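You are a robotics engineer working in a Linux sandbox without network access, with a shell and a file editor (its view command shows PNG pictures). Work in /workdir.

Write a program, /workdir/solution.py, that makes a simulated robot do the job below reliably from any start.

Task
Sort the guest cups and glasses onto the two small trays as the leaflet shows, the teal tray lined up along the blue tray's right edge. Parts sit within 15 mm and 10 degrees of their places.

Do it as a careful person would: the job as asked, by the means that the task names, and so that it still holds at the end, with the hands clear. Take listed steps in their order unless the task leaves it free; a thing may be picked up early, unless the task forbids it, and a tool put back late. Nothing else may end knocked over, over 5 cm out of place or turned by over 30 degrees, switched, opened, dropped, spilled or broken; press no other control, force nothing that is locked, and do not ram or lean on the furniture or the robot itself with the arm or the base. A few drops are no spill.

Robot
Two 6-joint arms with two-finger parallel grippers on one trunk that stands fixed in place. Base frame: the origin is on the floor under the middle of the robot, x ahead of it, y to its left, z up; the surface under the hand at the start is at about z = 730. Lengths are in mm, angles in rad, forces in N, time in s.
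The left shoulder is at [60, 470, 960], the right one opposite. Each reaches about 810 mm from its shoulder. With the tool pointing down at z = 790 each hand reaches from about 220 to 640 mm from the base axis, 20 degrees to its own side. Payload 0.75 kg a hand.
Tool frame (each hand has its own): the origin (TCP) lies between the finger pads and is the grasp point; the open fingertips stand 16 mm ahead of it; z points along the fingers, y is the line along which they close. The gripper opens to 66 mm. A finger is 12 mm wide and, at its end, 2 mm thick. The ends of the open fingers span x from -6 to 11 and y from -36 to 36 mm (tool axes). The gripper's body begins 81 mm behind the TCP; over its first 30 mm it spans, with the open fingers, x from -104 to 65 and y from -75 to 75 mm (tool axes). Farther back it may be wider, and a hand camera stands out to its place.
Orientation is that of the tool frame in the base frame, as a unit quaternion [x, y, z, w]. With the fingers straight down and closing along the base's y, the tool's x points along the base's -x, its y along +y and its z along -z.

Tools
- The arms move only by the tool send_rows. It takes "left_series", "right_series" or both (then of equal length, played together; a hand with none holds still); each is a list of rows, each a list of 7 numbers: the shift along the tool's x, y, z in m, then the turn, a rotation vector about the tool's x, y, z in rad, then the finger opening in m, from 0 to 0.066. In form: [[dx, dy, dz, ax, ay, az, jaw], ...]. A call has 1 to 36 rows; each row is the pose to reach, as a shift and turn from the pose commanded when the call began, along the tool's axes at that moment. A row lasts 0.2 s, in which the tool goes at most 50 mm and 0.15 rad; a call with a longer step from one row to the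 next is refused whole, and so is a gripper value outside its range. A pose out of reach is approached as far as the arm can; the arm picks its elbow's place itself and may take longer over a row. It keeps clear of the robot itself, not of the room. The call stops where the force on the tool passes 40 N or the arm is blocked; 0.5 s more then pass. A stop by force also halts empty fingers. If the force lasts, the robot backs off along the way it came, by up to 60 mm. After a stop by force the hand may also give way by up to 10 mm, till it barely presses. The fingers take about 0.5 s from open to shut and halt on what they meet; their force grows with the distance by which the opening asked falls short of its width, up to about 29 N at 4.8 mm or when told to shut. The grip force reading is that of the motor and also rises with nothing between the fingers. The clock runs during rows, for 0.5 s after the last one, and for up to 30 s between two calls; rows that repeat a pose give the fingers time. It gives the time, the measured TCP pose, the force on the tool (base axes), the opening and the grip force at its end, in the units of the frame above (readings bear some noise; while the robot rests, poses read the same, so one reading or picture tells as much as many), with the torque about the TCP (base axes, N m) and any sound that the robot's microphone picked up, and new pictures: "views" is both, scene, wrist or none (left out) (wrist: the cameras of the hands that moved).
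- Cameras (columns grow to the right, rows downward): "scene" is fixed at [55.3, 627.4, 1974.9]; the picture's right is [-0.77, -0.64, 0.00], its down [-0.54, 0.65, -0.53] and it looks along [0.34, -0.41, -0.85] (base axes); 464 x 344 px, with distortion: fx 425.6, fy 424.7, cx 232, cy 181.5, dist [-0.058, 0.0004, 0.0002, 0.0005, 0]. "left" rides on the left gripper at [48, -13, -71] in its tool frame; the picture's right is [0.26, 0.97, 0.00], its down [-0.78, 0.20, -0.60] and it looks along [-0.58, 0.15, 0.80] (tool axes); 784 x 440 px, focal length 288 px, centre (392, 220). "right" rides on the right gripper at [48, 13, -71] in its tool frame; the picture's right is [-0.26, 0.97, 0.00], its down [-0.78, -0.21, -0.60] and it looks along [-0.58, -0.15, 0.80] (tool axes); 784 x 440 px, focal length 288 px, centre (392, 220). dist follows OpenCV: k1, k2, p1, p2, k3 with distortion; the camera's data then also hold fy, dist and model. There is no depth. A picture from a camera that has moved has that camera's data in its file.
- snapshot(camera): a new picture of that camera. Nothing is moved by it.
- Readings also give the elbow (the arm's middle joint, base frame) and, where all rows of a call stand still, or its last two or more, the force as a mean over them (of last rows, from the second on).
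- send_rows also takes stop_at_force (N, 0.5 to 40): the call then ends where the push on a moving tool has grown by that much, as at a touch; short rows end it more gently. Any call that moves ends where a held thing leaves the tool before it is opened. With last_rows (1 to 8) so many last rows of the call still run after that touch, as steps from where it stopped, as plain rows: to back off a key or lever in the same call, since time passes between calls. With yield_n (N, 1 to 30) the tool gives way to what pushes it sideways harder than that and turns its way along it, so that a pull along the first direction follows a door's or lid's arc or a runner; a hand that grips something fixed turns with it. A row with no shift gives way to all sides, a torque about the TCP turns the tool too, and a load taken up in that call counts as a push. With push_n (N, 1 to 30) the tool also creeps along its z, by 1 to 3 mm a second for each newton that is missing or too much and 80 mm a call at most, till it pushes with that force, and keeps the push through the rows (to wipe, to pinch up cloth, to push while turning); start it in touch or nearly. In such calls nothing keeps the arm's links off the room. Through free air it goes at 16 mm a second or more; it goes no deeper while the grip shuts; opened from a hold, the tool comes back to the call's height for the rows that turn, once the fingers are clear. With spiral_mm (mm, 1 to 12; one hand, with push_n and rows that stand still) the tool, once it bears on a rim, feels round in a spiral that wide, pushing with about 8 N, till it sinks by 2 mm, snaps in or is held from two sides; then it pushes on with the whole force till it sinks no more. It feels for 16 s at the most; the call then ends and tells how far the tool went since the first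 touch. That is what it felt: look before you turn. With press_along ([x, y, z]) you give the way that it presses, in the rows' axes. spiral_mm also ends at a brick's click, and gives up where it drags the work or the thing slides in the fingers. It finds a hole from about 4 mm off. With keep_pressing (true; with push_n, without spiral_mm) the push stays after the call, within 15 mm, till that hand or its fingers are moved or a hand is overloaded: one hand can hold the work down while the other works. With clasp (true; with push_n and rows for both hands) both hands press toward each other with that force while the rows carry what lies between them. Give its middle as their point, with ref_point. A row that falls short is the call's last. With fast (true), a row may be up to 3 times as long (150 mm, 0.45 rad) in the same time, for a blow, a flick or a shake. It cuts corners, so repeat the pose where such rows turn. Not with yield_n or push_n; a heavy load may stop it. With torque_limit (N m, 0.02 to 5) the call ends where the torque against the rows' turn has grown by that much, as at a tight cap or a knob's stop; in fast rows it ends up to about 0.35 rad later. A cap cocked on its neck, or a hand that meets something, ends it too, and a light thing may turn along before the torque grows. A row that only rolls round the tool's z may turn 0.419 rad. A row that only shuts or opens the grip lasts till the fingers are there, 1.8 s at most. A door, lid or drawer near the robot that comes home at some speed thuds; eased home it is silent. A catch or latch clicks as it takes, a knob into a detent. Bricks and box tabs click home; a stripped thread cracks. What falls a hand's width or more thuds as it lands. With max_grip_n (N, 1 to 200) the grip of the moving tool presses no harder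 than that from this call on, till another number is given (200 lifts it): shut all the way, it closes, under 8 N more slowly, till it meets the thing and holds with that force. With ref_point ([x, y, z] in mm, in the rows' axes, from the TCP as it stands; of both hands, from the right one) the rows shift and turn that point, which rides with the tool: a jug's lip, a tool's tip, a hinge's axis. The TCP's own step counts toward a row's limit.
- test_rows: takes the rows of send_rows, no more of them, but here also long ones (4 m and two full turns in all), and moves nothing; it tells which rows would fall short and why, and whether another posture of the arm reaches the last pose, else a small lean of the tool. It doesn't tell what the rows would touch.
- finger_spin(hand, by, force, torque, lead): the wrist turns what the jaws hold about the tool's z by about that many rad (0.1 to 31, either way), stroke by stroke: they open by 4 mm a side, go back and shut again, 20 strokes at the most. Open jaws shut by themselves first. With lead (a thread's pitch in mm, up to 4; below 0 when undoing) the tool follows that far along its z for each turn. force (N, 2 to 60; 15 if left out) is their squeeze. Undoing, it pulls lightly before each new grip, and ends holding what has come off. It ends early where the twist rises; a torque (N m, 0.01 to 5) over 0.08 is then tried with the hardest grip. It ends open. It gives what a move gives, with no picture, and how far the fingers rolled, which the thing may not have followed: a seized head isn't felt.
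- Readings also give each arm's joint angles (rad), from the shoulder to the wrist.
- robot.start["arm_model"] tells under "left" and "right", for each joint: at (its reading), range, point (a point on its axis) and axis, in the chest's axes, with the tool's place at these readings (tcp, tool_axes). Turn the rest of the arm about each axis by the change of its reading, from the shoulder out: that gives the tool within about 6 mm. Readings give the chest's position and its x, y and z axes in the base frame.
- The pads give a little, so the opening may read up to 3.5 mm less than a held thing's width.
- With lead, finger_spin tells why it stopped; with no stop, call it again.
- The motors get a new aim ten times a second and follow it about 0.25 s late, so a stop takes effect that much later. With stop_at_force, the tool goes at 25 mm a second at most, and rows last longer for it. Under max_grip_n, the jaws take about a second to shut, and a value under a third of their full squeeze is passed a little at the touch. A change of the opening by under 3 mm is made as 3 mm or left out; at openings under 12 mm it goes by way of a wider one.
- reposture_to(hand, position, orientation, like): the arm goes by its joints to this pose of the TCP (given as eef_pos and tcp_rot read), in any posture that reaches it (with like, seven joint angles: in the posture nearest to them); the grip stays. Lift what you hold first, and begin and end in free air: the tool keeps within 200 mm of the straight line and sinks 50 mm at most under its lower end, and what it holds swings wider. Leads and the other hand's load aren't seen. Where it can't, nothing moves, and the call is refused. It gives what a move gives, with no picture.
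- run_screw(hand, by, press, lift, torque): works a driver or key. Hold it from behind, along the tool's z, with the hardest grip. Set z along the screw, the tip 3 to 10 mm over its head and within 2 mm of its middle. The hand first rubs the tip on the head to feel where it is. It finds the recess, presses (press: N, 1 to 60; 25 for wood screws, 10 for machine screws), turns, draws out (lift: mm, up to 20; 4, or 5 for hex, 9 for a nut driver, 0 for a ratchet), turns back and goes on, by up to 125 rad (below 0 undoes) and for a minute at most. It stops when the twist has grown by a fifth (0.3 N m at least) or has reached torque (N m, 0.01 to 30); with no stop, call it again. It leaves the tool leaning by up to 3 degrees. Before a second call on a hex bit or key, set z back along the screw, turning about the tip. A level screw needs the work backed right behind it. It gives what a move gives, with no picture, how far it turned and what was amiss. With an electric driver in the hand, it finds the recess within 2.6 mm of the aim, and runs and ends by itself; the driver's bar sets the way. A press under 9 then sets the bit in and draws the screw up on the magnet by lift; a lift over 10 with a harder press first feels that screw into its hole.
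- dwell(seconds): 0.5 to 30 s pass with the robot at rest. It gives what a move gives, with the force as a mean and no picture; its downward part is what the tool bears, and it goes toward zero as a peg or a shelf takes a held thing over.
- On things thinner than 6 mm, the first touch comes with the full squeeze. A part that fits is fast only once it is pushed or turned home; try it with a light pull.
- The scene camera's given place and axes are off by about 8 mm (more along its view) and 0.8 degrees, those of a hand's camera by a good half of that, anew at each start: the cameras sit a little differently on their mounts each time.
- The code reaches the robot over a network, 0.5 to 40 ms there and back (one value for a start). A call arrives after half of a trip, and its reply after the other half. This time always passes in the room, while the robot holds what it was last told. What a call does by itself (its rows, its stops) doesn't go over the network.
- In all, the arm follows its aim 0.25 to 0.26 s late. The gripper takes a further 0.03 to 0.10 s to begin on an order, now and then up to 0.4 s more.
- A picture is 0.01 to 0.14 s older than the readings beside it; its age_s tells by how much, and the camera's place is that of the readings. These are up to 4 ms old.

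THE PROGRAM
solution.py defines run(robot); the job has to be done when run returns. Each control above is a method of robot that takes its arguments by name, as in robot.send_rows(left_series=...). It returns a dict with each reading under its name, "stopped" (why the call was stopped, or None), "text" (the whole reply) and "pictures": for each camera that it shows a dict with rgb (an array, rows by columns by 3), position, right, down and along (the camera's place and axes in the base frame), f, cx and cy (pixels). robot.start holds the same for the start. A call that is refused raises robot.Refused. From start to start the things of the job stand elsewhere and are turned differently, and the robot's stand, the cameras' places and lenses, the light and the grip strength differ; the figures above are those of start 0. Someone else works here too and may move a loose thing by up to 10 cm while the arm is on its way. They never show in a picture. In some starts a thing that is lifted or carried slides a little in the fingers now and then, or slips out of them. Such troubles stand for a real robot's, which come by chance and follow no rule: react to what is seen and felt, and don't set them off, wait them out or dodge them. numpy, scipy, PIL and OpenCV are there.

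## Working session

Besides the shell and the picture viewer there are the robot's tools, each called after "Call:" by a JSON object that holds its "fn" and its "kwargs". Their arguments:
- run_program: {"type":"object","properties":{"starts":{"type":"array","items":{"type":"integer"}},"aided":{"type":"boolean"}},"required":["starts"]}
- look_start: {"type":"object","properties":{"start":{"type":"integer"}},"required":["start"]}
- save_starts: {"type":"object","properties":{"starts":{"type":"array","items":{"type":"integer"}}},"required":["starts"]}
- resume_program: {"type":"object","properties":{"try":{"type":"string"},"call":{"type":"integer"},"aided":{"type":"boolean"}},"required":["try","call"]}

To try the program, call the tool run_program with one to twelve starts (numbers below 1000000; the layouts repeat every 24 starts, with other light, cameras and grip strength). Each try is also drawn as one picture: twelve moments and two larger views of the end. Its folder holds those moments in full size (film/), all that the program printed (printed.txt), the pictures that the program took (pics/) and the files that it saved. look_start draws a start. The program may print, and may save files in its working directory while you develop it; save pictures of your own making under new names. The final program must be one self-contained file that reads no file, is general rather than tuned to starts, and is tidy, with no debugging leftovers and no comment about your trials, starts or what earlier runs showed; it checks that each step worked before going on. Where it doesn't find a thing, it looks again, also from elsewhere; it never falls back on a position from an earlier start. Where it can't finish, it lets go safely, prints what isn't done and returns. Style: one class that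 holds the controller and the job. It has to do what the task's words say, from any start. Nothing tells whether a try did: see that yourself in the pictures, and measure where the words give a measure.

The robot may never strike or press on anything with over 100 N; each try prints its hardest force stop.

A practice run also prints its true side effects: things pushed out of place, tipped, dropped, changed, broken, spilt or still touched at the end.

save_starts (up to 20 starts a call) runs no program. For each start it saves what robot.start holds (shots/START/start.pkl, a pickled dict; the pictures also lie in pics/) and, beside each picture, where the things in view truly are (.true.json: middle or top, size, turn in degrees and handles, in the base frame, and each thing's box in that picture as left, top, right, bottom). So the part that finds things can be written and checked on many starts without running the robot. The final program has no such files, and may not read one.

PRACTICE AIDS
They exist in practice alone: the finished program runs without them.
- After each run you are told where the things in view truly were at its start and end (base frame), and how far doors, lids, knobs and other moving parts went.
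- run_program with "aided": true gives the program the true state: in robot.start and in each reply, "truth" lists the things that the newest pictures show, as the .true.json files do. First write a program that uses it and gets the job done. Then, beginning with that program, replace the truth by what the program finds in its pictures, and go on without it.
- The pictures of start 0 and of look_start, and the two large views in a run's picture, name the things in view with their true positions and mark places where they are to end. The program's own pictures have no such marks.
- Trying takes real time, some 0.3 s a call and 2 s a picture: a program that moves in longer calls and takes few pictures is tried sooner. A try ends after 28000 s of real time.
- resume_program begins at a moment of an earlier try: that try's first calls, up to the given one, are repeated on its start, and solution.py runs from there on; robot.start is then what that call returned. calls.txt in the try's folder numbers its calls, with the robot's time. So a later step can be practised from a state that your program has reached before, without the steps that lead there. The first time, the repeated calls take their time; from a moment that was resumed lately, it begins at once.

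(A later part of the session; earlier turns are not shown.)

```bash
cd /workdir && cat src/a_head.py src/b_see.py
```

```text
"""Sort the guest cups and glasses onto the two trays as the leaflet shows.

The hands first survey the table, which also calibrates the arms against their own
pictures. The teal tray is then lined up with the blue one, and the vessels are moved one
by one in an order that leaves the fingers room. Units are mm, rad and N, in the base frame.
"""
import contextlib
import functools
import itertools
import math
from collections import Counter
from types import SimpleNamespace as Record

import cv2
import numpy as np
from scipy.linalg import block_diag
from scipy.ndimage import gaussian_filter1d
from scipy.optimize import linear_sum_assignment

# The things of the job.
TABLE_Z = 730.0
TRAY_SIZE, TRAY_CORNER, TRAY_LIP, TRAY_FLOOR = (255.0, 235.0), 22.0, 17.0, 4.0
SHAPES = {
    "cup": Record(radius=28.0, foot=20.5, height=72.0, opening=66.0),
    "tall": Record(radius=23.5, foot=21.0, height=100.0, opening=61.0),
    "dimpled": Record(radius=26.5, foot=19.0, height=56.0, opening=66.0),
}
NAMES = {"cup": "cup", "tall": "tall glass", "dimpled": "dimpled glass", "tray": "tray"}
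BOARD_LEAN, BOARD_SIZE = math.radians(10), (320.0, 420.0)
DRAWING_SIZE, DRAWING_HEIGHT, DRAWING_PITCH = (209.0, 192.0), 165.0, 196.0

# The leaflet: tray, kind and colour, and the place ahead and left of the tray's middle.
PLAN = [
    ("blue", "cup", "grey", 80, 74), ("blue", "cup", "green", 80, 0),
    ("blue", "cup", "black", 0, 74), ("blue", "cup", "blue", 0, 0),
    ("blue", "cup", "yellow", -80, 74), ("blue", "cup", "pink", -80, 0),
    ("blue", "tall", "clear", 80, -74), ("blue", "tall", "clear", 0, -74),
    ("blue", "tall", "clear", -80, -74),
    ("teal", "dimpled", "blue", 83, 0), ("teal", "dimpled", "blue", -83, 0),
    ("teal", "dimpled", "pink", 42, 74), ("teal", "dimpled", "pink", -42, -74),
    ("teal", "dimpled", "green", 42, -74), ("teal", "dimpled", "green", -42, 74),
    ("teal", "dimpled", "orange", 0, 0),
]
TRAY_PITCH = 241.0
PLACE_TOLERANCE, JOB_TOLERANCE = 9.0, 15.0
ROUNDS = 10

# Colours as log(R/G), log(B/G) and log(G), each relative to the table's white.
TRAY_HUES = {"blue": (-0.08, 0.24), "teal": (-0.41, 0.10)}
COLOURS = {
    "cup": {"grey": (-0.03, 0.06, -0.6), "green": (-0.32, -0.32, -0.6), "black": (0.04, -0.02, -1.9),
            "blue": (-0.36, 0.57, -1.1), "yellow": (0.11, -0.72, -0.3), "pink": (0.33, -0.06, -0.75)},
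    "tall": {"clear": (0.0, 0.0, -0.15)},
    "dimpled": {"blue": (-0.035, 0.023, -0.2), "pink": (0.03, 0.0, -0.2),
                "green": (-0.05, -0.06, -0.2), "orange": (0.08, -0.155, -0.2)},
}

# The hand, in tool axes. A finger's y counts outward from half the opening.
OPEN = 66.0
FINGER = [  # sections: z, least and most x, least and most y
    (16.5, -2.3, 8.1, 0.0, 2.8), (-22.0, -16.0, 15.5, 3.5, 19.0), (-35.0, -21.0, 22.0, 5.0, 24.0),
    (-45.0, -25.0, 31.0, 6.0, 27.0), (-56.0, -27.0, 29.0, 7.0, 27.0), (-72.0, -18.0, 22.0, 5.0, 27.0),
]
FINGER_EDGES = [  # the straight edges that the hand's camera sees against the room
    ((-2.33, 0.15, 15.0), (-20.72, 5.29, -35.0), 14),
    ((8.14, 2.76, 15.0), (15.54, 18.91, -22.0), 14),
    ((-1.0, 0.0, 16.32), (6.0, 0.09, 16.51), 4),
]
HAND_BOXES = [  # opposite corners: rail, wrist, top bracket, camera
    ((-33, -75, -102), (30, 75, -72)), ((-32, -32, -200), (28, 32, -102)),
    ((-104, -24, -136), (-33, 24, -88)), ((28, -28, -100), (65, 28, -62)),
]

# The arms.
JOINTS = [0, 1, 3, 4, 5, 6]
ARM_LENGTH, HAND_LENGTH = 606.0, 200.0
LOWEST_UPPER_ARM = 0.165  # its slope a little before the shoulder's end stop
NEAREST_X = 262.0  # of an upright tool at the table's height; any nearer, the hand meets the robot's base
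ERROR_SPREAD = np.array([0.015, 0.01, 0.015, 0.045, 0.035, 0.035,  # joint zeros
                         5.0, 3.0, 2.0, 0.01, 0.01,  # the shoulder's shift and tilt
                         0.003, 0.003])  # the camera's tilt
JOINT_SAG = np.array([0.0, 0.022, 0.009, 0.0, 0.001, 0.0])  # with the wrist 500 mm out
JOINT_FRICTION = np.array([0.0043, 0.0135, 0.0087, 0.001, 0.004, 0.003])
FAST, SLOW = 30.0, 8.0  # mm a row

# Where the left hand looks from: x, y, z, azimuth and tilt (degrees). The right one mirrors it.
SURVEY = [(310, 190, 1000, -45, 0), (310, 130, 910, -20, 10), (290, 370, 1000, -5, 0),
          (460, 400, 1000, 0, 0), (590, 390, 960, -5, 12), (660, 330, 915, -13, 35),
          (470, 220, 930, 10, 15),
          (540, 150, 920, -33, 30), (430, 170, 1020, -10, 0)]
TRAY_STATIONS = [(400, 170, 980, -10, 0), (330, 190, 980, -45, 0)]
AREA = (200.0, 860.0, -580.0, 580.0)  # the part of the table that is searched: x from, to, y from, to
LEAST_SUPPORT, CLEAR_SUPPORT = 0.3, 0.55  # shares of a thing's outline that show where it is thought to be

# Handling.
GRIPS = np.array([  # tilt in degrees, depth under the rim, how far toward the fingertips, cost
    (-15, 8, 1, 0.5), (0, 7, 0, 0.0), (12, 8, 1, 0.02), (22, 9, 2, 0.1), (31, 10, 3, 0.25), (39, 11, 4, 0.5),
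    (45, 12, 4, 0.8), (50, 11, 6, 1.2), (54, 7, 9, 2.5), (58, 7, 17, 8.0),
])
GRIP_FORCE, PINCH_OPENING = 18.0, 36.0
HOVER, HEADROOM, LONGEST_SLIDE, CARRY_HEIGHT = 35.0, 15.0, 12.0, 120.0
REST = (290.0, 370.0, 1000.0)
TILTS, AZIMUTHS = np.radians(GRIPS[:, 0]), np.radians(np.arange(-80, 81, 10))
BLOCKED, STOPOVER_COST, MISHAP_COST = 1000.0, 3.0, 4.0


def rotation(vector):
    return cv2.Rodrigues(np.asarray(vector, float))[0]


def rotation_vector(matrix):
    return cv2.Rodrigues(np.ascontiguousarray(matrix[:3, :3]))[0].ravel()


def frame(position=(0, 0, 0), turn=(0, 0, 0)):
    """The 4x4 pose with this origin and rotation vector."""
    pose = np.eye(4)
    pose[:3, :3], pose[:3, 3] = rotation(turn), position
    return pose


def nudged(pose, shift, turn=(0, 0, 0)):
    """The pose shifted, and turned about its own origin, in base axes."""
    pose = pose.copy()
    pose[:3, :3] = rotation(turn) @ pose[:3, :3]
    pose[:3, 3] += shift
    return pose


def tool_pose(position, azimuth, tilt):
    """Fingers tilted from straight down toward the azimuth, closing along a level line."""
    return frame(position, (0, 0, azimuth)) @ frame(turn=(0, math.pi - tilt, 0))


def grip_pose(site, azimuth, tilt):
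    """The tool's pose round a vessel's rim."""
    depth, setback = (np.interp(tilt, TILTS, column) for column in GRIPS.T[1:3])
    point = site.state[:3] + (0, 0, site.shape.height - depth)
    return tool_pose(point, azimuth, tilt) @ frame((0, 0, -setback))


def approach(site, azimuth, tilt):
    """A pose to look at a vessel from, steeper than its grip, and the pose high above that grip."""
    above = grip_pose(site, azimuth, tilt)
    above[2, 3] = TABLE_Z + 145
    back = (HAND_LENGTH + 30) * math.sin(tilt) - HAND_LENGTH * math.sin(0.6 * tilt)
    position = above[:3, 3] - back * np.array([math.cos(azimuth), math.sin(azimuth), 0])
    return tool_pose(position, azimuth, 0.6 * tilt), above


def apply(pose, points):
    return np.asarray(points, float) @ pose[:3, :3].T + pose[:3, 3]


def ring(radius, z, count):
    angles = np.arange(count) * 2 * math.pi / count
    return np.column_stack([radius * np.cos(angles), radius * np.sin(angles), np.full(count, z)])


def rounded_box(size, corner, z):
    """Points along a rounded rectangle, anticlockwise."""
    points = []
    inner = np.array(size) / 2 - corner
    signs = [(1, 1), (-1, 1), (-1, -1), (1, -1), (1, 1)]
    for k in range(4):
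        angles = np.linspace(k, k + 1, 5) * math.pi / 2
        arc = corner * np.column_stack([np.cos(angles), np.sin(angles)])
        points += [inner * signs[k] + arc,
                   np.linspace(inner * signs[k], inner * signs[k + 1], 18)[1:-1] + arc[-1]]
    points = np.vstack(points)
    return np.column_stack([points, np.full(len(points), z)])


def sample(image, pixels, mode=cv2.INTER_LINEAR):
    """The image's values at a 2-d array of pixel positions; zero outside it."""
    return cv2.remap(image, np.clip(pixels, -9, 9999).astype(np.float32), None, mode)


def unknowns(value, spread, **fields):
    """A record whose state is estimated from pictures, starting at a guess."""
    value = np.array(value, float)
    return Record(state=value, guess=value.copy(), firmness=np.diag(np.power(spread, -2.0)), **fields)


def standing(position, yaw, spread, yaw_spread, **fields):
    """A thing that stands upright. Its state is the middle of its foot and its rotation vector."""
    return unknowns((*position, 0, 0, yaw), (spread, spread, 1e-3, 1e-5, 1e-5, yaw_spread), **fields)


def pose_of(thing):
    return frame(thing.state[:3], thing.state[3:])


class GuestSetSorter:
    """The controller of the two arms and their cameras, and the job."""

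    def __init__(self, robot):
        self.robot = robot
        self.reply = robot.start
        self.arms = [self._new_arm("left", 1), self._new_arm("right", -1)]
        self.trays = {}
        self.vessels = []
        self.board = None
        self.half_width = None
        self.slides = 0
        self.mishaps = []

    # ---------------------------------------------------------------- the arms' geometry

    def _new_arm(self, name, side):
        model = self.robot.start["arm_model"][name]
        chest = np.array(self.robot.start["chest position"])
        home = frame(chest + model["tcp"])
        home[:3, :3] = rotation(rotation_vector(np.transpose(model["tool_axes"])))
        axes = np.array(model["axis"])[JOINTS]
        arm = unknowns(np.zeros(len(ERROR_SPREAD)), ERROR_SPREAD, name=name, side=side, home=home,
                       axes=axes / np.linalg.norm(axes, axis=1, keepdims=True),
                       points=chest + np.array(model["point"])[JOINTS],
                       zero=np.array(model["at"])[JOINTS], range=np.array(model["range"])[JOINTS].T,
                       lag=np.zeros(6), jaw=OPEN, held=None,
                       offset=np.zeros(3), white=None)
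        arm.shoulder = arm.points[1]
        arm.command = self._reading(arm).pose
        picture = self.robot.start["pictures"][name]
        camera = frame(picture["position"])
        axes = np.column_stack([picture["right"], picture["down"], picture["along"]])
        camera[:3, :3] = rotation(rotation_vector(axes))
        arm.mount = np.linalg.inv(arm.command) @ camera
        return arm

    def _reading(self, arm):
        x, y, z, w = self.reply[arm.name + "_tcp_rot"]
        sine = math.hypot(x, y, z)
        turn = np.array([x, y, z]) * 2 * math.atan2(sine, w) / max(sine, 1e-9)
        return Record(pose=frame(self.reply[arm.name + "_eef_pos"], turn),
                      joints=np.array(self.reply[arm.name + "_joint angles"])[JOINTS],
                      width=self.reply[arm.name + "_gripper_width"])

    @staticmethod
    def _chain(arm, joints):
        """The tool's pose by the arm's model, with a point and the axis of each joint."""
        pose, points, axes = np.eye(4), [], []
        for point, axis, angle in zip(arm.points, arm.axes, joints - arm.zero):
            points.append(apply(pose, point))
            axes.append(pose[:3, :3] @ axis)
            step = frame(turn=axis * angle)
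            step[:3, 3] = point - step[:3, :3] @ point
            pose = pose @ step
        return pose @ arm.home, np.array(points), np.array(axes)

    @staticmethod
    def _stand(arm, errors):
        """How the whole arm stands off its drawn place."""
        return frame(arm.shoulder + errors[6:9], (*errors[9:11], 0)) @ frame(-arm.shoulder)

    def _true_pose(self, arm, reading, errors):
        """Where the tool is for a reading, given the arm's errors."""
        bent = self._chain(arm, reading.joints + errors[:6])[0]
        straight = self._chain(arm, reading.joints)[0]
        return self._stand(arm, errors) @ bent @ np.linalg.inv(straight) @ reading.pose

    def _tool(self, arm):
        return nudged(self._true_pose(arm, self._reading(arm), arm.state), arm.offset)

    def _joints_for(self, arm, pose, joints):
        """The joint readings, near the given ones, at which the tool truly has this pose."""
        goal = np.linalg.inv(self._stand(arm, arm.state)) @ nudged(pose, -arm.offset)
        joints = joints + arm.state[:6]
        for _ in range(20):
            now, points, axes = self._chain(arm, joints)
            miss = np.r_[goal[:3, 3] - now[:3, 3], 200 * rotation_vector(goal @ np.linalg.inv(now))]
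            if np.abs(miss).max() < 0.05:
                return joints - arm.state[:6]
            slope = np.vstack([np.cross(axes, now[:3, 3] - points).T, 200 * axes.T])
            step = np.linalg.solve(slope.T @ slope + 20 * np.eye(6), slope.T @ miss)
            joints = joints + step / max(1.0, np.abs(step).max() / 0.3)
        raise RuntimeError(f"{pose[:3, 3].round()} is beyond the {arm.name} arm's reach")

    # ---------------------------------------------------------------- pictures

    def _new_view(self, arm):
        """A hand's latest picture; its state is what the camera lies off the calibrated arm."""
        picture = self.reply["pictures"][arm.name]
        rgb = picture["rgb"].astype(np.float32)
        log = np.log(cv2.GaussianBlur(rgb, (0, 0), 1.0) + 6)
        colour = np.dstack([log[..., 0] - log[..., 1], log[..., 2] - log[..., 1], log[..., 1]])
        view = unknowns(np.zeros(6), [1.2] * 3 + [0.004] * 3, arm=arm, rgb=rgb, colour=colour,
                        focal=picture["f"], centre=np.array([picture["cx"], picture["cy"]]),
                        reading=self._reading(arm), held=arm.held, open=np.pad(np.ones(np.subtract(rgb.shape[:2], 10), np.float32), 5))
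        if arm.white is not None:
            self._prepare(view)
        return view

    def _prepare(self, view):
        """Take out the camera's colour cast, and mark what the hand itself hides."""
        view.colour[..., :2] -= view.arm.white
        view.pose = self._camera(view, view.arm.state)
        self._hide(view, [np.vstack(pair) for sections in self._finger_sections(view.reading.width)
                          for pair in zip(sections, sections[1:])])

    def _hide(self, view, parts):
        """Mask convex parts, given by points in tool axes, out of a view."""
        hidden = np.zeros(view.open.shape, np.uint8)
        for part in parts:
            pixels = self._project(view, part, view.arm.mount)[0]
            cv2.fillConvexPoly(hidden, cv2.convexHull(pixels.round().astype(np.int32)), 1)
        view.open *= 1 - cv2.dilate(hidden, np.ones((9, 9), np.uint8))

    @staticmethod
    def _finger_sections(opening):
        return [[np.array([(x, side * (opening / 2 + y), z) for x in xs for y in ys])
                 for z, xs, ys in ((s[0], s[1:3], s[3:5]) for s in FINGER)] for side in (-1, 1)]

    def _camera(self, view, errors):
        tool = self._true_pose(view.arm, view.reading, errors)
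        pose = tool @ frame(turn=(*errors[11:13], 0)) @ view.arm.mount
        return nudged(pose, view.state[:3], view.state[3:])

    @staticmethod
    def _project(view, points, pose=None):
        """Pixels and depths of points."""
        pose = view.pose if pose is None else pose
< truncated lines 323-470 >
...ach), 0) + 20)
        if thing.kind in ("tall", "dimpled"):
            response = 19 * gaussian_filter1d(cuts.mean(2), 2.5, axis=1, order=2)
        else:
            red, green, blue = np.moveaxis(5 * gaussian_filter1d(cuts, 2, axis=1, order=1), 2, 0)
            response = np.sqrt(0.15 * green ** 2 + 4 * (red - green) ** 2 + 4 * (blue - green) ** 2)
        if thing.kind in ("tray", "board"):
            colours = self._profiles(view.colour, pixels, normals * scale, reach)
            like = self._likeness(colours, thing.hues[seen, None])
            response *= np.clip(2.5 * (np.roll(like, 6, 1) - np.roll(like, -6, 1)), 0, 1)
        response *= self._profiles(view.open, pixels, normals * scale, reach) > 0.5
        offsets, good = self._peaks(response, reach, 0.08)
        return Record(view=view, thing=thing, local=local[seen][good], normals=(normals / scale)[good],
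                      pixels=(pixels + normals * scale * offsets[:, None])[good],
                      count=int(seen.sum()), share=seen.mean(), hits=int((good & (np.abs(offsets) < 1.2)).sum()))

    def _adjust(self, views, things, reaches, loose=()):
        """Fit the things' places to the edges seen, and with them any loose views and arms."""
        blocks = [*things, *loose]
        ends = np.cumsum([len(block.state) for block in blocks])
        slots = {id(block): np.arange(end - len(block.state), end) for block, end in zip(blocks, ends)}
        guess = np.concatenate([block.guess for block in blocks])
        firmness = block_diag(*(block.firmness for block in blocks))
        for reach in reaches:
            found = [self._edges(view, thing, reach) for view in views for thing in things]
            links = {id(view): self._error_effects(view) for view in views if id(view.arm) in slots}
            for _ in range(3):
                state = np.concatenate([block.state for block in blocks])
                matrix, vector = firmness.copy(), firmness @ (state - guess)
                for edges in filter(None, found):
                    view, pose = edges.view, pose_of(edges.thing)
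                    points = apply(pose, edges.local)
                    pixels, slopes = self._slopes(view, points, edges.normals, view.pose)
                    miss = ((pixels - edges.pixels) * edges.normals).sum(1)
                    by_view = -np.hstack([slopes, np.cross(points - view.pose[:3, 3], slopes)])
                    rows = {id(edges.thing): np.hstack([slopes, np.cross(points - pose[:3, 3], slopes)])}
                    if id(view) in slots:
                        rows[id(view)] = by_view
                    if id(view) in links:
                        rows[id(view.arm)] = by_view @ links[id(view)]
                    rows, columns = np.hstack([*rows.values()]), np.concatenate([slots[key] for key in rows])
                    weighted = rows.T / (1 + (4 * miss / reach) ** 2) / max(1.0, reach / 4) ** 2
                    matrix[np.ix_(columns, columns)] += weighted @ rows
                    vector[columns] += weighted @ miss
                state -= np.linalg.solve(matrix, vector)
                for block in blocks:
                    block.state = state[slots[id(block)]]
                for view in views:
                    if id(view) in slots:
                        view.pose = self._camera(view, view.arm.state)

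    def _error_effects(self, view):
        """How each of its arm's errors shifts and turns a view's camera."""
        columns = []
        for step in np.diag(ERROR_SPREAD / 10):
            pose = self._camera(view, view.arm.state + step)
            turn = rotation_vector(pose @ np.linalg.inv(view.pose))
            columns.append(np.r_[pose[:3, 3] - view.pose[:3, 3], turn] / step.sum())
        return np.transpose(columns)

    @staticmethod
    def _worth(view, points):
        """How well a view resolves level detail at these points, from 0 to 1."""
        rays = points - view.pose[:3, 3]
        depth = np.maximum(rays @ view.pose[:3, 2], 25.0)
        steepness = -rays[..., 2] / np.linalg.norm(rays, axis=-1)
        return np.clip(view.focal / depth * steepness / 0.7, 0, 1) ** 2

    def _support(self, views, thing):
        """The share of a thing's outline that shows where it is expected, and how well it is seen."""
        hits, seen = 0.0, 1e-6
        for edges in filter(None, (self._edges(view, thing, 3) for view in views)):
            top = thing.state[2] + (thing.shape.height if thing.kind in SHAPES else TRAY_LIP)
            worth = edges.share * self._worth(edges.view, np.array([*thing.state[:2], top]))
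            hits, seen = hits + worth * edges.hits / edges.count, seen + worth
        return hits / seen, seen

    # ---------------------------------------------------------------- finding things

    @staticmethod
    def _grid(step, z):
        x, y = np.meshgrid(np.arange(AREA[0], AREA[1], step), np.arange(AREA[2], AREA[3], step), indexing="ij")
        return np.dstack([x, y, np.full_like(x, z)])

    def _hue_map(self, views, points, hue):
        """How much these points have a hue, as a mean over the views that show them."""
        total, count = 0.0, 1e-3
        for view in views:
            pixels, depth = self._project(view, points)
            seen = sample(view.open, pixels) * (depth > 25)
            total = total + seen * self._likeness(sample(view.colour, pixels), hue)
            count = count + seen
        return total / count

    def _find_tray(self, views, name):
        step = 5.0
        grid = self._grid(step, TABLE_Z + TRAY_LIP)
        like = self._hue_map(views, grid, TRAY_HUES[name]).astype(np.float32)
        offsets = np.dstack(np.mgrid[-44:45, -44:45]) * step
        best = (-np.inf,)
        for yaw in np.radians(np.arange(-42, 43, 3)):
            outside = (np.abs(offsets @ rotation((0, 0, yaw))[:2, :2]) - np.divide(TRAY_SIZE, 2)).max(2)
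            kernel = np.where(outside < 0, 1.0, -1.0 * (outside < 30))
            score = cv2.filter2D(like, -1, kernel / (outside < 0).sum(), borderType=cv2.BORDER_CONSTANT)
            peak = np.unravel_index(score.argmax(), score.shape)
            best = max(best, (score[peak], *grid[peak][:2], yaw))
        hues = np.tile(TRAY_HUES[name], (len(rounded_box(TRAY_SIZE, TRAY_CORNER, 0)), 1))
        return standing((*best[1:3], TABLE_Z), best[3], 30, 0.1, kind="tray", colour=name, hues=hues)

    def _find_board(self, views):
        """The leaflet's board, by the two trays drawn on it."""
        x, y, yaw = (a.ravel() for a in np.meshgrid(np.arange(660, 920, 15), np.arange(-240, 300, 15),
                                                    np.radians([-12, -6, 0, 6, 12])))
        score = 0.0
        for side, name in ((1, "blue"), (-1, "teal")):
            for margin, sign in ((-24, 1), (24, -1)):
                spots = apply(self._drawing(side), rounded_box(np.add(DRAWING_SIZE, margin), 25, 0)[::5])
                cos, sin = np.cos(yaw)[:, None], np.sin(yaw)[:, None]
                points = np.dstack([x[:, None] + cos * spots[:, 0] - sin * spots[:, 1],
                                    y[:, None] + sin * spots[:, 0] + cos * spots[:, 1],
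                                    TABLE_Z + spots[:, 2] + 0 * cos])
                score = score + sign * self._hue_map(views, points, TRAY_HUES[name]).mean(1)
        best = np.argmax(score)
        hues = np.repeat([TRAY_HUES["blue"], TRAY_HUES["teal"]], len(rounded_box(DRAWING_SIZE, 25, 0)), 0)
        return standing((x[best], y[best], TABLE_Z), yaw[best], 30, 0.1, kind="board", hues=hues)

    def _rim_map(self, views, kind):
        """For each spot of the table, how well the views show such a vessel's rim above it."""
        step, shape = 2.0, SHAPES[kind]
        grid = self._grid(step, TABLE_Z + shape.height + 1)
        total, weight = 0.0, 0.15
        for view in views:
            pixels, depth = self._project(view, grid)
            shade = view.rgb.min(2) if kind == "cup" else view.rgb.mean(2)
            plane = sample(np.log(cv2.GaussianBlur(shade, (0, 0), 0.7) + 20), pixels)
            seen = sample(view.open, pixels) * (depth > 25).astype(np.float32)
            hits, tries = np.zeros_like(plane), np.zeros_like(plane)

            def moved(image, offset):
                return cv2.warpAffine(image, np.float32([[1, 0, -offset[1] / step], [0, 1, -offset[0] / step]]),
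                                      image.shape[::-1])

            for direction in ring(1.0, 0.0, 24)[:12, :2]:
                before, beyond = moved(plane, -3.5 * direction), moved(plane, 3.5 * direction)
                for side in (1, -1):
                    rise = side * (beyond - before) / 2 if kind == "cup" else np.minimum(before, beyond) - plane
                    offset = side * direction * (shape.radius - 1)
                    hits += moved(np.clip(rise / 0.1, 0, 1) * seen, offset)
                    tries += moved(seen, offset)
            worth = self._worth(view, grid) * (tries / 24) ** 2
            total = total + worth * cv2.dilate(hits / np.maximum(tries, 8), np.ones((2, 2), np.uint8), anchor=(0, 0))
            weight = weight + worth
        return grid[..., :2] + step / 2, total / weight

    def _new_vessel(self, kind, spot, colour=None):
        """A vessel that stands about there, on the table or on a tray."""
        on_tray = any(self._outside(pose_of(tray), (*spot[:2], 0)) < 0 for tray in self.trays.values())
        return standing((*spot[:2], TABLE_Z + TRAY_FLOOR * on_tray), 0, 4, 1e-5,
                        kind=kind, shape=SHAPES[kind], colour=colour, on_tray=on_tray)

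    def _colour_of(self, views, vessel):
        """A vessel's colour against the table's; for a glass, the tint seen through both walls."""
        shape, pose, samples = vessel.shape, pose_of(vessel), []
        cup = vessel.kind == "cup"
        inner = np.vstack([ring(shape.foot * 0.6, shape.height * h, 8) for h in (0.2, 0.35, 0.5, 0.65)])
        outer = np.vstack([ring(shape.radius + r, 0, 24) for r in (15, 30)])
        for view in views:
            found = []
            for points, but in ((apply(pose, inner), vessel), (apply(pose, outer), None)):
                eye = view.pose[:3, 3]
                ground = eye + (points - eye) * ((TABLE_Z - eye[2]) / np.minimum(points[:, 2:] - eye[2], -1))
                seen = self._unhidden(view, points if cup and but else ground, but, tuple(SHAPES))
                colours = sample(view.colour, self._project(view, points)[0][None])[0][seen]
                if not (cup and but):
                    colours = colours[(np.abs(colours[:, :2]).max(1) < 0.2) & self._unclipped(colours, view.arm.white)]
                found.append(np.median(colours, axis=0) if len(colours) >= 8 else None)
            if found[0] is not None and found[1] is not None:
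                samples.append(found[0] - found[1])
        return np.median(samples, axis=0) if samples else None

    def _candidates(self, views, kind):
        """The spots where a vessel of this kind seems to stand, fitted and rated."""
        spots, score = self._rim_map(views, kind)
        found = []
        for _ in range(sum(row[1] == kind for row in PLAN) + 4):
            for vessel in self.vessels + found:
                score[np.linalg.norm(spots - vessel.state[:2], axis=2) < 35] = 0
            peak = np.unravel_index(score.argmax(), score.shape)
            if score[peak] < 0.2:
                break
            vessel = self._new_vessel(kind, spots[peak])
            self._adjust(views, [vessel], (8, 5, 3))
            vessel.rating = (score[peak] + self._support(views, vessel)[0]) / 2 - 0.15 * (kind == "cup")
            found.append(vessel)
        return found

    def _missing(self, kind):
        """The leaflet's colours for a kind of vessel that no vessel has been given yet."""
        named = Counter(vessel.colour for vessel in self.vessels if vessel.kind == kind)
        return list((Counter(row[2] for row in PLAN if row[1] == kind) - named).elements())

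    def _add_vessels(self, views):
        """Add the best-rated candidates that leave each other room, up to as many as the leaflet has."""
        wanted = {kind: len(self._missing(kind)) - sum(v.kind == kind and not v.colour for v in self.vessels)
                  for kind in SHAPES}
        candidates = [vessel for kind in SHAPES if wanted[kind] for vessel in self._candidates(views, kind)]
        for vessel in sorted(candidates, key=lambda vessel: -vessel.rating):
            clear = all(math.dist(vessel.state[:2], other.state[:2]) > 42 for other in self.vessels)
            if wanted[vessel.kind] and clear and vessel.rating > LEAST_SUPPORT:
                wanted[vessel.kind] -= 1
                self.vessels.append(vessel)

    def _find_vessels(self, views, expected):
        """Confirm the expected vessels and search for the rest. A new glass, which has little colour
        to tell it by, has to show clearly once the views have been fitted to all vessels."""
        def confirmed():
            return [vessel for vessel in self.vessels if self._support(views, vessel)[0]
                    > (LEAST_SUPPORT if vessel.colour or vessel.kind == "cup" else CLEAR_SUPPORT)]

        self.vessels = expected
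        for vessel in expected:
            self._adjust(views, [vessel], (8, 5, 3))
        for _ in range(2):
            self.vessels = confirmed()
            self._add_vessels(views)
            self._adjust(views, [*self.trays.values(), *self.vessels], (5, 3, 3), views + self.arms)
        self.vessels = confirmed()

    def _name_colours(self, views, expected):
        """Share out the missing colours among the new vessels; drop those that match none.

        A tray drowns the tint of a glass on it, so that one is named after the nearest expected glass."""
        for kind, references in COLOURS.items():
            names = self._missing(kind)
            vessels = [vessel for vessel in self.vessels if vessel.kind == kind and not vessel.colour]
            scale = (0.3, 0.3, 1.2) if kind == "cup" else (0.05, 0.06, 1.0)
            misfit = np.zeros((len(vessels), len(names)))
            for row, vessel in zip(misfit, vessels):
                colour = None if vessel.on_tray and kind != "cup" else self._colour_of(views, vessel)
                for column, name in enumerate(names):
                    distances = [math.dist(other.state[:2], vessel.state[:2]) for other in expected
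                                 if (other.kind, other.colour) == (kind, name)]
                    row[column] = (min([*distances, 450]) / 500 if colour is None else
                                   np.linalg.norm((colour - references[name]) / scale))
            for row, column in zip(*linear_sum_assignment(misfit ** 2)):
                if misfit[row, column] < 1.3:
                    vessels[row].colour = names[column]
        self.vessels = [vessel for vessel in self.vessels if vessel.colour]
```

```bash
cd /workdir && sed -n 40,200p src/b_see.py
```

```text
    @staticmethod
    def _project(view, points, pose=None):
        """Pixels and depths of points."""
        pose = view.pose if pose is None else pose
        local = (points - pose[:3, 3]) @ pose[:3, :3]
        depth = np.maximum(local[..., 2], 3.0)
        return view.focal * local[..., :2] / depth[..., None] + view.centre, depth

    def _normals(self, view, points, tangents, inward, pose=None):
        """Pixels of outline points, their outward normals in the picture, and their depths."""
        pixels, depth = self._project(view, points, pose)
        along = self._project(view, points + 0.01 * tangents, pose)[0] - pixels
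        normals = along[:, ::-1] * [1, -1] / (np.linalg.norm(along, axis=1, keepdims=True) + 1e-9)
        inside = self._project(view, points + 0.01 * inward, pose)[0] - pixels
        normals[(normals * inside).sum(1) > 0] *= -1
        return pixels, normals, depth

    @staticmethod
    def _profiles(image, pixels, normals, reach):
        """Cuts across an outline, in half steps of the normals, with a margin for filters."""
        steps = np.arange(-reach - 4, reach + 4.1, 0.5)
        line = pixels[:, None] + normals[:, None] * steps[:, None]
        aside = (normals[:, ::-1] * [1, -1])[:, None]
        return sum(sample(image, line + k * aside, cv2.INTER_CUBIC) for k in (-1, 0, 1)) / 3

    @staticmethod
    def _peaks(response, reach, least):
        """Offset of the strongest response along each cut, and whether it is a real peak."""
        response = response[:, 8:-8]
        steps = np.arange(-reach, reach + 0.1, 0.5)
        best = np.argmax(response * (1 - 0.4 * (steps / reach) ** 2), axis=1).clip(1, len(steps) - 2)
        a, b, c = (response[np.arange(len(best)), best + k] for k in (-1, 0, 1))
        offsets = steps[best] + np.clip(0.25 * (a - c) / np.minimum(a - 2 * b + c, -1e-6), -0.5, 0.5)
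        return offsets, (b > least) & (b >= a) & (b >= c)

    def _slopes(self, view, points, normals, pose):
        """How fast each point's pixel moves along its normal as the point moves in space."""
        pixels, depth = self._project(view, points, pose)
        rows = np.column_stack([normals * view.focal, -(normals * (pixels - view.centre)).sum(1)])
        return pixels, rows / depth[:, None] @ pose[:3, :3].T

    @staticmethod
    def _unclipped(colours, white=0.0):
        """Which of these colours have no channel so bright that the camera clips it."""
        return colours[:, 2] + np.maximum((colours[:, :2] + white).max(1), 0) < math.log(250)

    def _calibrate_camera(self, arm, views):
        """Find the camera's place on the hand from the fingers' edges, and the table's white."""
        view = views[0]
        backdrop = np.percentile([v.rgb.max(2) for v in views], 80, axis=0).astype(np.float32)
        points, tangents = [], []
        for side in ((1, -1, 1), (1, 1, 1)):
            for start, end, count in FINGER_EDGES:
                line = np.linspace(start, end, count + 2)[1:-1] + (0, view.reading.width / 2, 0)
                points.append(line * side)
                tangents.append(np.tile(np.subtract(end, start) * side, (count, 1)))
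        points, tangents = np.vstack(points), np.vstack(tangents)
        inward = np.sign(points[:, 1:2]) * (0, view.reading.width / 2 + 5, 0) + (3, 0, -5) - points
        state, prior = np.zeros(6), np.diag((0.3 / np.array([4.0] * 3 + [0.006] * 3)) ** 2)
        for reach in (40, 25, 10, 5, 3):
            pose = nudged(arm.mount, state[:3], state[3:])
            pixels, normals, _ = self._normals(view, points, tangents, inward, pose)
            cuts = np.maximum(self._profiles(backdrop, pixels, normals, reach), 40)
            offsets, good = self._peaks(gaussian_filter1d(cuts, 2, axis=1, order=1), reach, 6)
            good &= pixels[:, 1] < backdrop.shape[0] - 10
            seen = pixels + normals * offsets[:, None]
            for _ in range(4):
                pose = nudged(arm.mount, state[:3], state[3:])
                pixels, slopes = self._slopes(view, points, normals, pose)
                miss = ((pixels - seen) * normals).sum(1)
                rows = -np.hstack([slopes, np.cross(points - pose[:3, 3], slopes)])
                weighted = rows.T * good / (1 + (4 * miss / reach) ** 2)
                state -= np.linalg.solve(weighted @ rows + prior, weighted @ miss + prior @ state)
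        if (good & (np.abs(miss) < 1)).sum() < 0.5 * len(points):
            raise RuntimeError(f"the {arm.name} camera does not show the fingers clearly")
        arm.mount = nudged(arm.mount, state[:3], state[3:])
        colours = np.vstack([v.colour[:150:4, ::4].reshape(-1, 3) for v in views])
        colours = colours[self._unclipped(colours)]
        arm.white = np.median(colours[colours[:, 2] >= np.median(colours[:, 2]), :2], axis=0)
        for view in views:
            self._prepare(view)

    # ---------------------------------------------------------------- fitting outlines

    @staticmethod
    def _likeness(colour, hue):
        return np.exp(-((colour[..., :2] - hue) ** 2).sum(-1) / (2 * 0.1 ** 2))

    def _outline(self, thing, eye):
        """Points of a thing's outline in its own frame, their tangents and inward directions."""
        def loop(points):
            return points, np.roll(points, -1, 0) - np.roll(points, 1, 0), points.mean(0) - points

        if thing.kind == "tray":
            return loop(rounded_box(TRAY_SIZE, TRAY_CORNER, TRAY_LIP))
        if thing.kind == "board":
            flat = rounded_box(DRAWING_SIZE, 25.0, 0.0)
            loops = [loop(apply(self._drawing(side), flat)) for side in (1, -1)]
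            return tuple(np.vstack(part) for part in zip(*loops))
        shape = thing.shape
        if thing.kind != "cup":
            return loop(ring(shape.radius - 1, shape.height, 40))
        eye = apply(np.linalg.inv(pose_of(thing)), eye)
        rim = loop(ring(shape.radius, shape.height - 0.5, 48))
        taper = (shape.radius - shape.foot) / shape.height
        facing = (shape.foot + taper * eye[2]) / max(math.hypot(*eye[:2]), 1e-6)
        bearing = math.atan2(eye[1], eye[0])
        far = np.cos(np.arctan2(rim[0][:, 1], rim[0][:, 0]) - bearing) < facing
        parts = [tuple(part[far] for part in rim)]
        for side in (-1, 1) if facing < 0.9 else ():
            angle = bearing + side * math.acos(facing)
            radial = np.array([math.cos(angle), math.sin(angle), 0])
            heights = np.linspace(0.2, 0.92, 8)[:, None] * shape.height
            parts.append((radial * (shape.foot + taper * heights) + heights * (0, 0, 1),
                          np.tile(radial * taper + (0, 0, 1), (8, 1)), np.tile(-radial, (8, 1))))
        return tuple(np.vstack(part) for part in zip(*parts))

    @staticmethod
    def _drawing(side):
        """The frame, on the leaflet's board, of the blue (1) or teal (-1) tray's drawing."""
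        return (frame(turn=(0, BOARD_LEAN - math.pi / 2, 0))
                @ frame((DRAWING_HEIGHT, side * DRAWING_PITCH / 2, 0)))

    def _unhidden(self, view, points, but=None, kinds=("cup",)):
        """Which points the camera sees past the hand and past vessels of these kinds."""
        pixels, depth = self._project(view, points)
        seen = (depth > 25) & (sample(view.open, pixels[None])[0] > 0.99)
        eye = view.pose[:3, 3]
        rays = points - eye
        for other in self.vessels:
            if other is but or other is view.held or other.kind not in kinds:
                continue
            top = other.state[2] + other.shape.height
            first = np.clip((top - eye[2]) / np.minimum(rays[:, 2], -1e-6), 0, 1)
            nearest = rays[:, :2] @ (other.state[:2] - eye[:2]) / ((rays[:, :2] ** 2).sum(1) + 1e-9)
            passing = eye + rays * np.clip(nearest, first, 1)[:, None]
            gap = np.linalg.norm(passing[:, :2] - other.state[:2], axis=1)
            seen &= (gap > other.shape.radius + 1) | (passing[:, 2] > top + 1)
        return seen

    def _edges(self, view, thing, reach):
        """Search a picture across a thing's expected outline; None if little of it is in view."""
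        local, tangents, inward = self._outline(thing, view.pose[:3, 3])
        pose = pose_of(thing)
        points = apply(pose, local)
        seen = self._unhidden(view, points, thing)
        if seen.sum() < 8:
            return None
        pixels, normals, depth = self._normals(view, points[seen], tangents[seen] @ pose[:3, :3].T,
                                               inward[seen] @ pose[:3, :3].T)
        scale = np.maximum(1.0, 0.5 * view.focal / depth)[:, None]
        cuts = np.log(np.maximum(self._profiles(view.rgb, pixels, normals * scale, reach), 0) + 20)
        if thing.kind in ("tall", "dimpled"):
            response = 19 * gaussian_filter1d(cuts.mean(2), 2.5, axis=1, order=2)
        else:
            red, green, blue = np.moveaxis(5 * gaussian_filter1d(cuts, 2, axis=1, order=1), 2, 0)
            response = np.sqrt(0.15 * green ** 2 + 4 * (red - green) ** 2 + 4 * (blue - green) ** 2)
        if thing.kind in ("tray", "board"):
            colours = self._profiles(view.colour, pixels, normals * scale, reach)
            like = self._likeness(colours, thing.hues[seen, None])
```

```bash
cd /workdir && cat src/c_plan.py src/d_move.py
```

```text
    # ---------------------------------------------------------------- planning

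    def _hand_points(self, opening):
        """Points all over the hand, in tool axes."""
        points = []
        for sections in self._finger_sections(opening):
            for lower, upper in zip(sections, sections[1:]):
                corners = np.linspace(lower, upper, 4)
                points += [corners.reshape(-1, 3), (corners[:, 1] + corners[:, 3]) / 2]
        for low, high in HAND_BOXES:
            axes = [np.linspace(a, b, math.ceil((b - a) / 18) + 1) for a, b in zip(low, high)]
            box = np.stack(np.meshgrid(*axes), axis=-1).reshape(-1, 3)
            points.append(box[((box == low) | (box == high)).any(1)])
        return np.vstack(points)

    def _in_reach(self, arm, poses):
        """Whether the arm can hold its tool in these poses, off the base and with elbow and wrist still bent."""
        rear = poses[..., 0, 3] - 100 * poses[..., 0, 2] - 45 * np.abs(poses[..., 0, 1])
        ahead = rear + 0.8 * (poses[..., 2, 3] - TABLE_Z) > NEAREST_X
        poses = np.linalg.inv(self._stand(arm, arm.state)) @ poses
        pointing = poses[..., :3, 2]
        wrist = poses[..., :3, 3] - HAND_LENGTH * pointing - arm.shoulder
        span, out = np.linalg.norm(wrist, axis=-1), np.linalg.norm(wrist[..., :2], axis=-1)
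        slope, bend = np.arcsin(wrist[..., 2] / span), np.arccos(np.minimum(span / ARM_LENGTH, 1))
        pitch = np.arctan2(pointing[..., 2], (pointing[..., :2] * wrist[..., :2]).sum(-1) / out)
        return (ahead & (bend > 0.2) & (out > 180) & (slope + bend + arm.state[1] > LOWEST_UPPER_ARM)
                & (np.abs(slope - bend - pitch - 1.15) < 0.9))

    @staticmethod
    def _room_to(vessel, points):
        """The gap that each set of points leaves to a vessel, on their way straight down."""
        aside = np.linalg.norm(points[..., :2] - vessel.state[:2], axis=-1) - vessel.shape.radius
        return np.maximum(aside, points[..., 2] - vessel.state[2] - vessel.shape.height).min(-1)

    def _room_to_fixtures(self, points):
        """The gap that each set of points leaves to the leaflet's board and to the workplace's sides."""
        local = apply(np.linalg.inv(pose_of(self.board) @ frame(turn=(0, BOARD_LEAN, 0))), points)
        board = np.maximum(np.maximum(-local[..., 0], np.abs(local[..., 1]) - BOARD_SIZE[1] / 2),
                           local[..., 2] - BOARD_SIZE[0]) - 6
        return np.minimum(board, self.half_width - np.abs(points[..., 1])).min(-1)

    @staticmethod
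    def _outside(tray_pose, points):
        """How far points lie outside a tray's outline, seen from above."""
        beyond = np.abs(apply(np.linalg.inv(tray_pose), points)[..., :2]) - np.divide(TRAY_SIZE, 2) + TRAY_CORNER
        return np.linalg.norm(np.maximum(beyond, 0), axis=-1) + np.minimum(beyond.max(-1), 0) - TRAY_CORNER

    def _places(self, tolerance=PLACE_TOLERANCE):
        """The leaflet's places, each with the vessel that already stands there, if any."""
        places = []
        for tray, kind, colour, ahead, left in PLAN:
            place = self._site(self.trays[tray], (ahead, left, TRAY_FLOOR), kind)
            place.colour = colour
            place.vessel = next((vessel for vessel in self.vessels if self._suits(vessel, place)
                                 and math.dist(vessel.state[:2], place.state[:2]) < tolerance), None)
            places.append(place)
        return places

    @staticmethod
    def _site(tray, spot, kind):
        """A spot for a vessel, given in a tray's frame or, with no tray, on the table."""
        return Record(tray=tray, spot=spot, kind=kind, shape=SHAPES[kind],
                      state=apply(pose_of(tray), spot) if tray else np.array(spot))

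    @staticmethod
    def _suits(vessel, place):
        return (vessel.kind, vessel.colour) == (place.kind, place.colour)

    def _free_spots(self, keep_clear=()):
        """Roomy spots on the table before the trays, the most central first."""
        x, y = np.meshgrid(np.arange(295.0, 420, 20), np.arange(-440.0, 441, 20))
        spots = np.column_stack([x.ravel(), y.ravel(), np.full(x.size, TABLE_Z)])
        for pose in [pose_of(tray) for tray in self.trays.values()] + list(keep_clear):
            spots = spots[self._outside(pose, spots) > 45]
        for vessel in self.vessels:
            spots = spots[np.linalg.norm(spots[:, :2] - vessel.state[:2], axis=1) > 100]
        return spots[np.argsort(np.abs(spots[:, 1]) + spots[:, 0])]

    def _grips_at(self, site, others):
        """For every tilt and azimuth of the hand at a site: its cost by arm, and its gap to nearby others."""
        poses = np.array([[grip_pose(site, azimuth, tilt) for azimuth in AZIMUTHS] for tilt in TILTS])
        points = self._hand_points(site.shape.opening) @ np.swapaxes(poses[..., :3, :3], -1, -2)
        points += poses[..., None, :3, 3]
        raised = poses.copy()
        raised[..., 2, 3] += CARRY_HEIGHT
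        cost = self._squeeze(self._room_to_fixtures(points)) + GRIPS[:, 3:]
        for spot, tilt in self.mishaps:
            if math.dist(spot, site.state[:2]) < 30:
                cost[TILTS == tilt] += MISHAP_COST
        costs = []
        for arm in self.arms:
            bearing = math.atan2(*(site.state[:2] - arm.shoulder[:2])[::-1])
            reached = self._in_reach(arm, poses) & self._in_reach(arm, raised)
            costs.append(cost + 0.1 * (AZIMUTHS - bearing) ** 2 + BLOCKED * ~reached)
        points = points[..., points[..., 2].min((0, 1)) < TABLE_Z + SHAPES["tall"].height + 25, :]
        gaps = {}
        for key, other in others.items():
            distance = math.dist(site.state[:2], other.state[:2])
            if other is not site and distance < 200:
                gaps[key] = np.minimum(self._room_to(other, points), distance - site.shape.radius - other.shape.radius)
        return np.array(costs), gaps

    @staticmethod
    def _squeeze(gap):
        """The cost of passing something this closely."""
        return (np.maximum(14 - gap, 0) / 5) ** 2 + BLOCKED * (gap < 2)

    def _grip_costs(self, grips, present):
        costs, gaps = grips
        return costs + self._squeeze(np.min([gaps[key] for key in present] + [np.full(costs.shape[1:], 99.0)], axis=0))

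    def _best_transfer(self, vessel, sites, without=None):
        """The cheapest way to take a vessel to one of these sites right now, or None if all are blocked."""
        others = {k: other for k, other in enumerate(self.vessels) if other is not vessel and other is not without}
        take, *puts = (self._grip_costs(grips, grips[1])
                       for grips in (self._grips_at(site, others) for site in (vessel, *sites)))
        totals = np.array([take[..., None] + put[..., None, :] for put in puts])
        for index in np.argsort(totals, axis=None)[:min((totals < BLOCKED).sum(), 200)]:
            site, arm, tilt, first, second = np.unravel_index(index, totals.shape)
            way = Record(site=sites[site], arm=self.arms[arm], tilt=TILTS[tilt], take=AZIMUTHS[first], put=AZIMUTHS[second])
            ends = (nudged(grip_pose(*end, way.tilt), (0, 0, CARRY_HEIGHT))
                    for end in ((vessel, way.take), (way.site, way.put)))
            if self._in_reach(way.arm, np.array(self._between(*ends, 20, 0.1))).all():
                return way
        return None

    def _order(self):
        """Vessels and their places in an order that leaves the hand room, each with the spot
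        on the table where it changes hands or grips on the way, if it has to."""
        places = self._places()
        things = dict(enumerate(self.vessels + [place for place in places if not place.vessel]))
        waiting = frozenset(k for k, vessel in enumerate(self.vessels)
                            if not any(place.vessel is vessel for place in places))
        empty = frozenset(things) - frozenset(range(len(self.vessels)))
        stopovers = [self._site(None, spot, "cup") for spot in self._free_spots()[:1]]
        grips = {k: self._grips_at(things[k], things) for k in waiting | empty}
        grips.update({-1: self._grips_at(site, things) for site in stopovers})

        @functools.cache
        def handling(key, present):
            return self._grip_costs(grips[key], present).min(2)

        def transfer(vessel, place, present):
            take, put, *rest = (handling(key, (present - {vessel}).intersection(grips[key][1]))
                                for key in (vessel, place, -1) if key in grips)
            return min([((take + put).min(), False)]
                       + [((take + stop).min() + (stop + put).min() + STOPOVER_COST, True) for stop in rest])

        def outlook(left, present):
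            """The least that the remaining transfers can cost."""
            vessels, vacant = sorted(left), sorted(empty - present)
            costs = np.array([[transfer(v, p, present - left)[0] if self._suits(things[v], things[p]) else 9 * BLOCKED
                               for p in vacant] for v in vessels]).reshape(len(vessels), len(vacant))
            return costs[linear_sum_assignment(costs)].sum()

        beam = {frozenset(range(len(self.vessels))): (0.0, [])}
        for _ in waiting:
            grown = {}
            for present, (cost, steps) in beam.items():
                for vessel, place in itertools.product(present & waiting, empty - present):
                    if self._suits(things[vessel], things[place]):
                        extra, stops = transfer(vessel, place, present)
                        after = present - {vessel} | {place}
                        if after not in grown or cost + extra < grown[after][0]:
                            step = (things[vessel], things[place], stopovers[0] if stops else None)
                            grown[after] = (cost + extra, steps + [step])
            ranked = sorted(grown, key=lambda after: grown[after][0] + outlook(after & waiting, after))
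            beam = {after: grown[after] for after in ranked[:10]} or beam
        return next(iter(beam.values()))[1]

    # ---------------------------------------------------------------- moving

    @staticmethod
    def _between(start, goal, step, turn_step):
        """Evenly spaced poses from after the start up to the goal."""
        shift, turn = goal[:3, 3] - start[:3, 3], rotation_vector(goal @ np.linalg.inv(start))
        count = math.ceil(max(np.linalg.norm(shift) / step, np.linalg.norm(turn) / turn_step, 1))
        return [nudged(start, shift * k / count, turn * k / count) for k in range(1, count + 1)]

    def _anchor(self, arm):
        """Command the pose that the arm stands in, so that later rows start from a known pose."""
        position, orientation, joints = (self.reply[arm.name + key] for key in ("_eef_pos", "_tcp_rot", "_joint angles"))
        arm.command = self._reading(arm).pose
        with contextlib.suppress(self.robot.Refused):
            self.reply = self.robot.reposture_to(hand=arm.name, position=position, orientation=orientation, like=joints)

    def _route(self, arm, goals, step):
        """What to command so that the tool truly passes through the goals, despite the joints' friction."""
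        joints, aims = self._reading(arm).joints, []
        for start, goal in zip([self._tool(arm), *goals], goals):
            for pose in self._between(start, goal, step, max(step, 15) / 300):
                before, joints = joints, self._joints_for(arm, pose, joints)
                load = math.dist(apply(pose, (0, 0, -HAND_LENGTH))[:2], arm.shoulder[:2]) / 500
                resting = joints - JOINT_SAG * load - arm.lag
                push = np.clip((joints - before) / 0.002, -1, 1)
                aims.append(resting + JOINT_FRICTION * (0.4 + 0.6 * load) * push)
        aims = np.clip([*aims, aims[-1], aims[-1], resting], arm.range[0] + 0.003, arm.range[1] - 0.003)
        return Record(arm=arm, commands=[self._chain(arm, aim)[0] for aim in aims], joints=joints, push=push)

    def _play(self, routes, free=True, **options):
        """Play the arms' routes together; in free air, learn from where they end.

        Raises RuntimeError if an arm stops short."""
        rows = [[pose for start, goal in zip([route.arm.command, *route.commands], route.commands)
                 for pose in self._between(start, goal, 49, 0.147)] for route in routes]
        length = max(map(len, rows))
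        for first in range(0, length, 36):
            last, series = min(first + 36, length), {}
            for route, poses in zip(routes, rows):
                poses = [poses[min(k, len(poses) - 1)] for k in range(first, last)]
                series[route.arm.name + "_series"] = [
                    np.r_[step[:3, 3] / 1000, rotation_vector(step), route.arm.jaw / 1000].tolist()
                    for step in np.linalg.inv(route.arm.command) @ np.array(poses)]
                route.arm.command = poses[-1]
            try:
                self.reply = self.robot.send_rows(**series, **(options if last == length else {}))
                reason = self.reply["stopped"] or ("out of reach" if "out of reach" in self.reply["text"] else None)
            except self.robot.Refused as refusal:
                reason = f"refused, {refusal}"
            if reason:
                for route in routes:
                    self._anchor(route.arm)
                raise RuntimeError(f"the arm stopped short: {reason}")
        for route in routes if free else ():
            miss = self._reading(route.arm).joints - route.joints
            route.arm.lag = np.clip(route.arm.lag + 0.5 * miss, -0.025, 0.025)

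    def _move(self, arm, *goals, step=FAST, **options):
        self._play([self._route(arm, goals, step)], **options)

    def _settle(self, arm, goal, tolerance=(3.0, 1.5, 3.0)):
        """Close in on a pose until the readings agree with it along each of the tool's axes."""
        for _ in range(3):
            if (np.abs((np.linalg.inv(goal) @ self._tool(arm))[:3, 3]) > tolerance).any():
                self._move(arm, goal, step=SLOW)

    def _grip(self, arm, opening, **options):
        """Open or shut the fingers in place, and return their opening."""
        arm.jaw = opening
        self._play([Record(arm=arm, commands=[arm.command] * 3)], free=False, **options)
        return self._reading(arm).width

    def _way_to(self, arm, goal):
        """Poses that take the hand, and what it holds, up over the vessels and clear of the board to a goal."""
        start = self._tool(arm)
        if math.dist(start[:2, 3], goal[:2, 3]) < 20 and np.abs(start - goal)[:3, :3].max() < 0.15:
            return [nudged(goal, (0, 0, max(start[2, 3] - goal[2, 3], 0))), goal]
        hand = self._hand_points(OPEN)
        if arm.held:
            hand = np.vstack([hand, apply(arm.held.in_hand, ring(arm.held.shape.radius, 0, 12))])
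        obstacles = [vessel for vessel in self.vessels if vessel is not arm.held]
        headroom = HEADROOM + (LONGEST_SLIDE if arm.held else 0)
        best = (-np.inf,)
        for back, height in itertools.product((0, 50, 100), np.arange(TABLE_Z + 45, TABLE_Z + 235, 10)):
            ends = [nudged(pose, (0, 0, max(height - pose[2, 3], 0))) for pose in (start, goal)]
            limit = max(start[0, 3], goal[0, 3]) - back
            inner = [nudged(pose, (min(limit - pose[0, 3], 0), 0, 0)) for pose in ends]
            corners = [ends[0], *inner, ends[1]] if back else ends
            poses = [pose for a, b in zip(corners, corners[1:]) for pose in self._between(a, b, 20, 0.2)]
            points = np.array([apply(pose, hand) for pose in [corners[0], *poses]])
            low = points[points[..., 2] < TABLE_Z + 140]
            fixtures = self._room_to_fixtures(points)
            room = min(points[..., 2].min() - TABLE_Z - TRAY_LIP,
                       fixtures.min() + max(headroom + 1 - min(fixtures[[0, -1]]), 0),
                       *(self._room_to(vessel, low) for vessel in obstacles if len(low)))
            if not self._in_reach(arm, np.array(poses)).all():
                room = min(room, 5) - 1
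            if room > best[0]:
                best = (room, corners)
            if room >= headroom:
                break
        return [*best[1], goal]

    def _rest(self, arm):
        """Take a hand back to its own side, well above the table."""
        goal = tool_pose((REST[0], arm.side * REST[1], REST[2]), 0, 0)
        if math.dist(self._tool(arm)[:3, 3], goal[:3, 3]) > 30:
            self._move(arm, *self._way_to(arm, goal))

    def _tour(self, stations):
        """Take both hands through mirrored stations, and return their pictures."""
        views = []
        for x, y, z, azimuth, tilt in stations:
            goals = [tool_pose((x, y * arm.side, z), math.radians(azimuth * arm.side), math.radians(tilt))
                     for arm in self.arms]
            self._play([self._route(arm, [goal], FAST) for arm, goal in zip(self.arms, goals)], views="wrist")
            views += [self._new_view(arm) for arm in self.arms]
        return views
```

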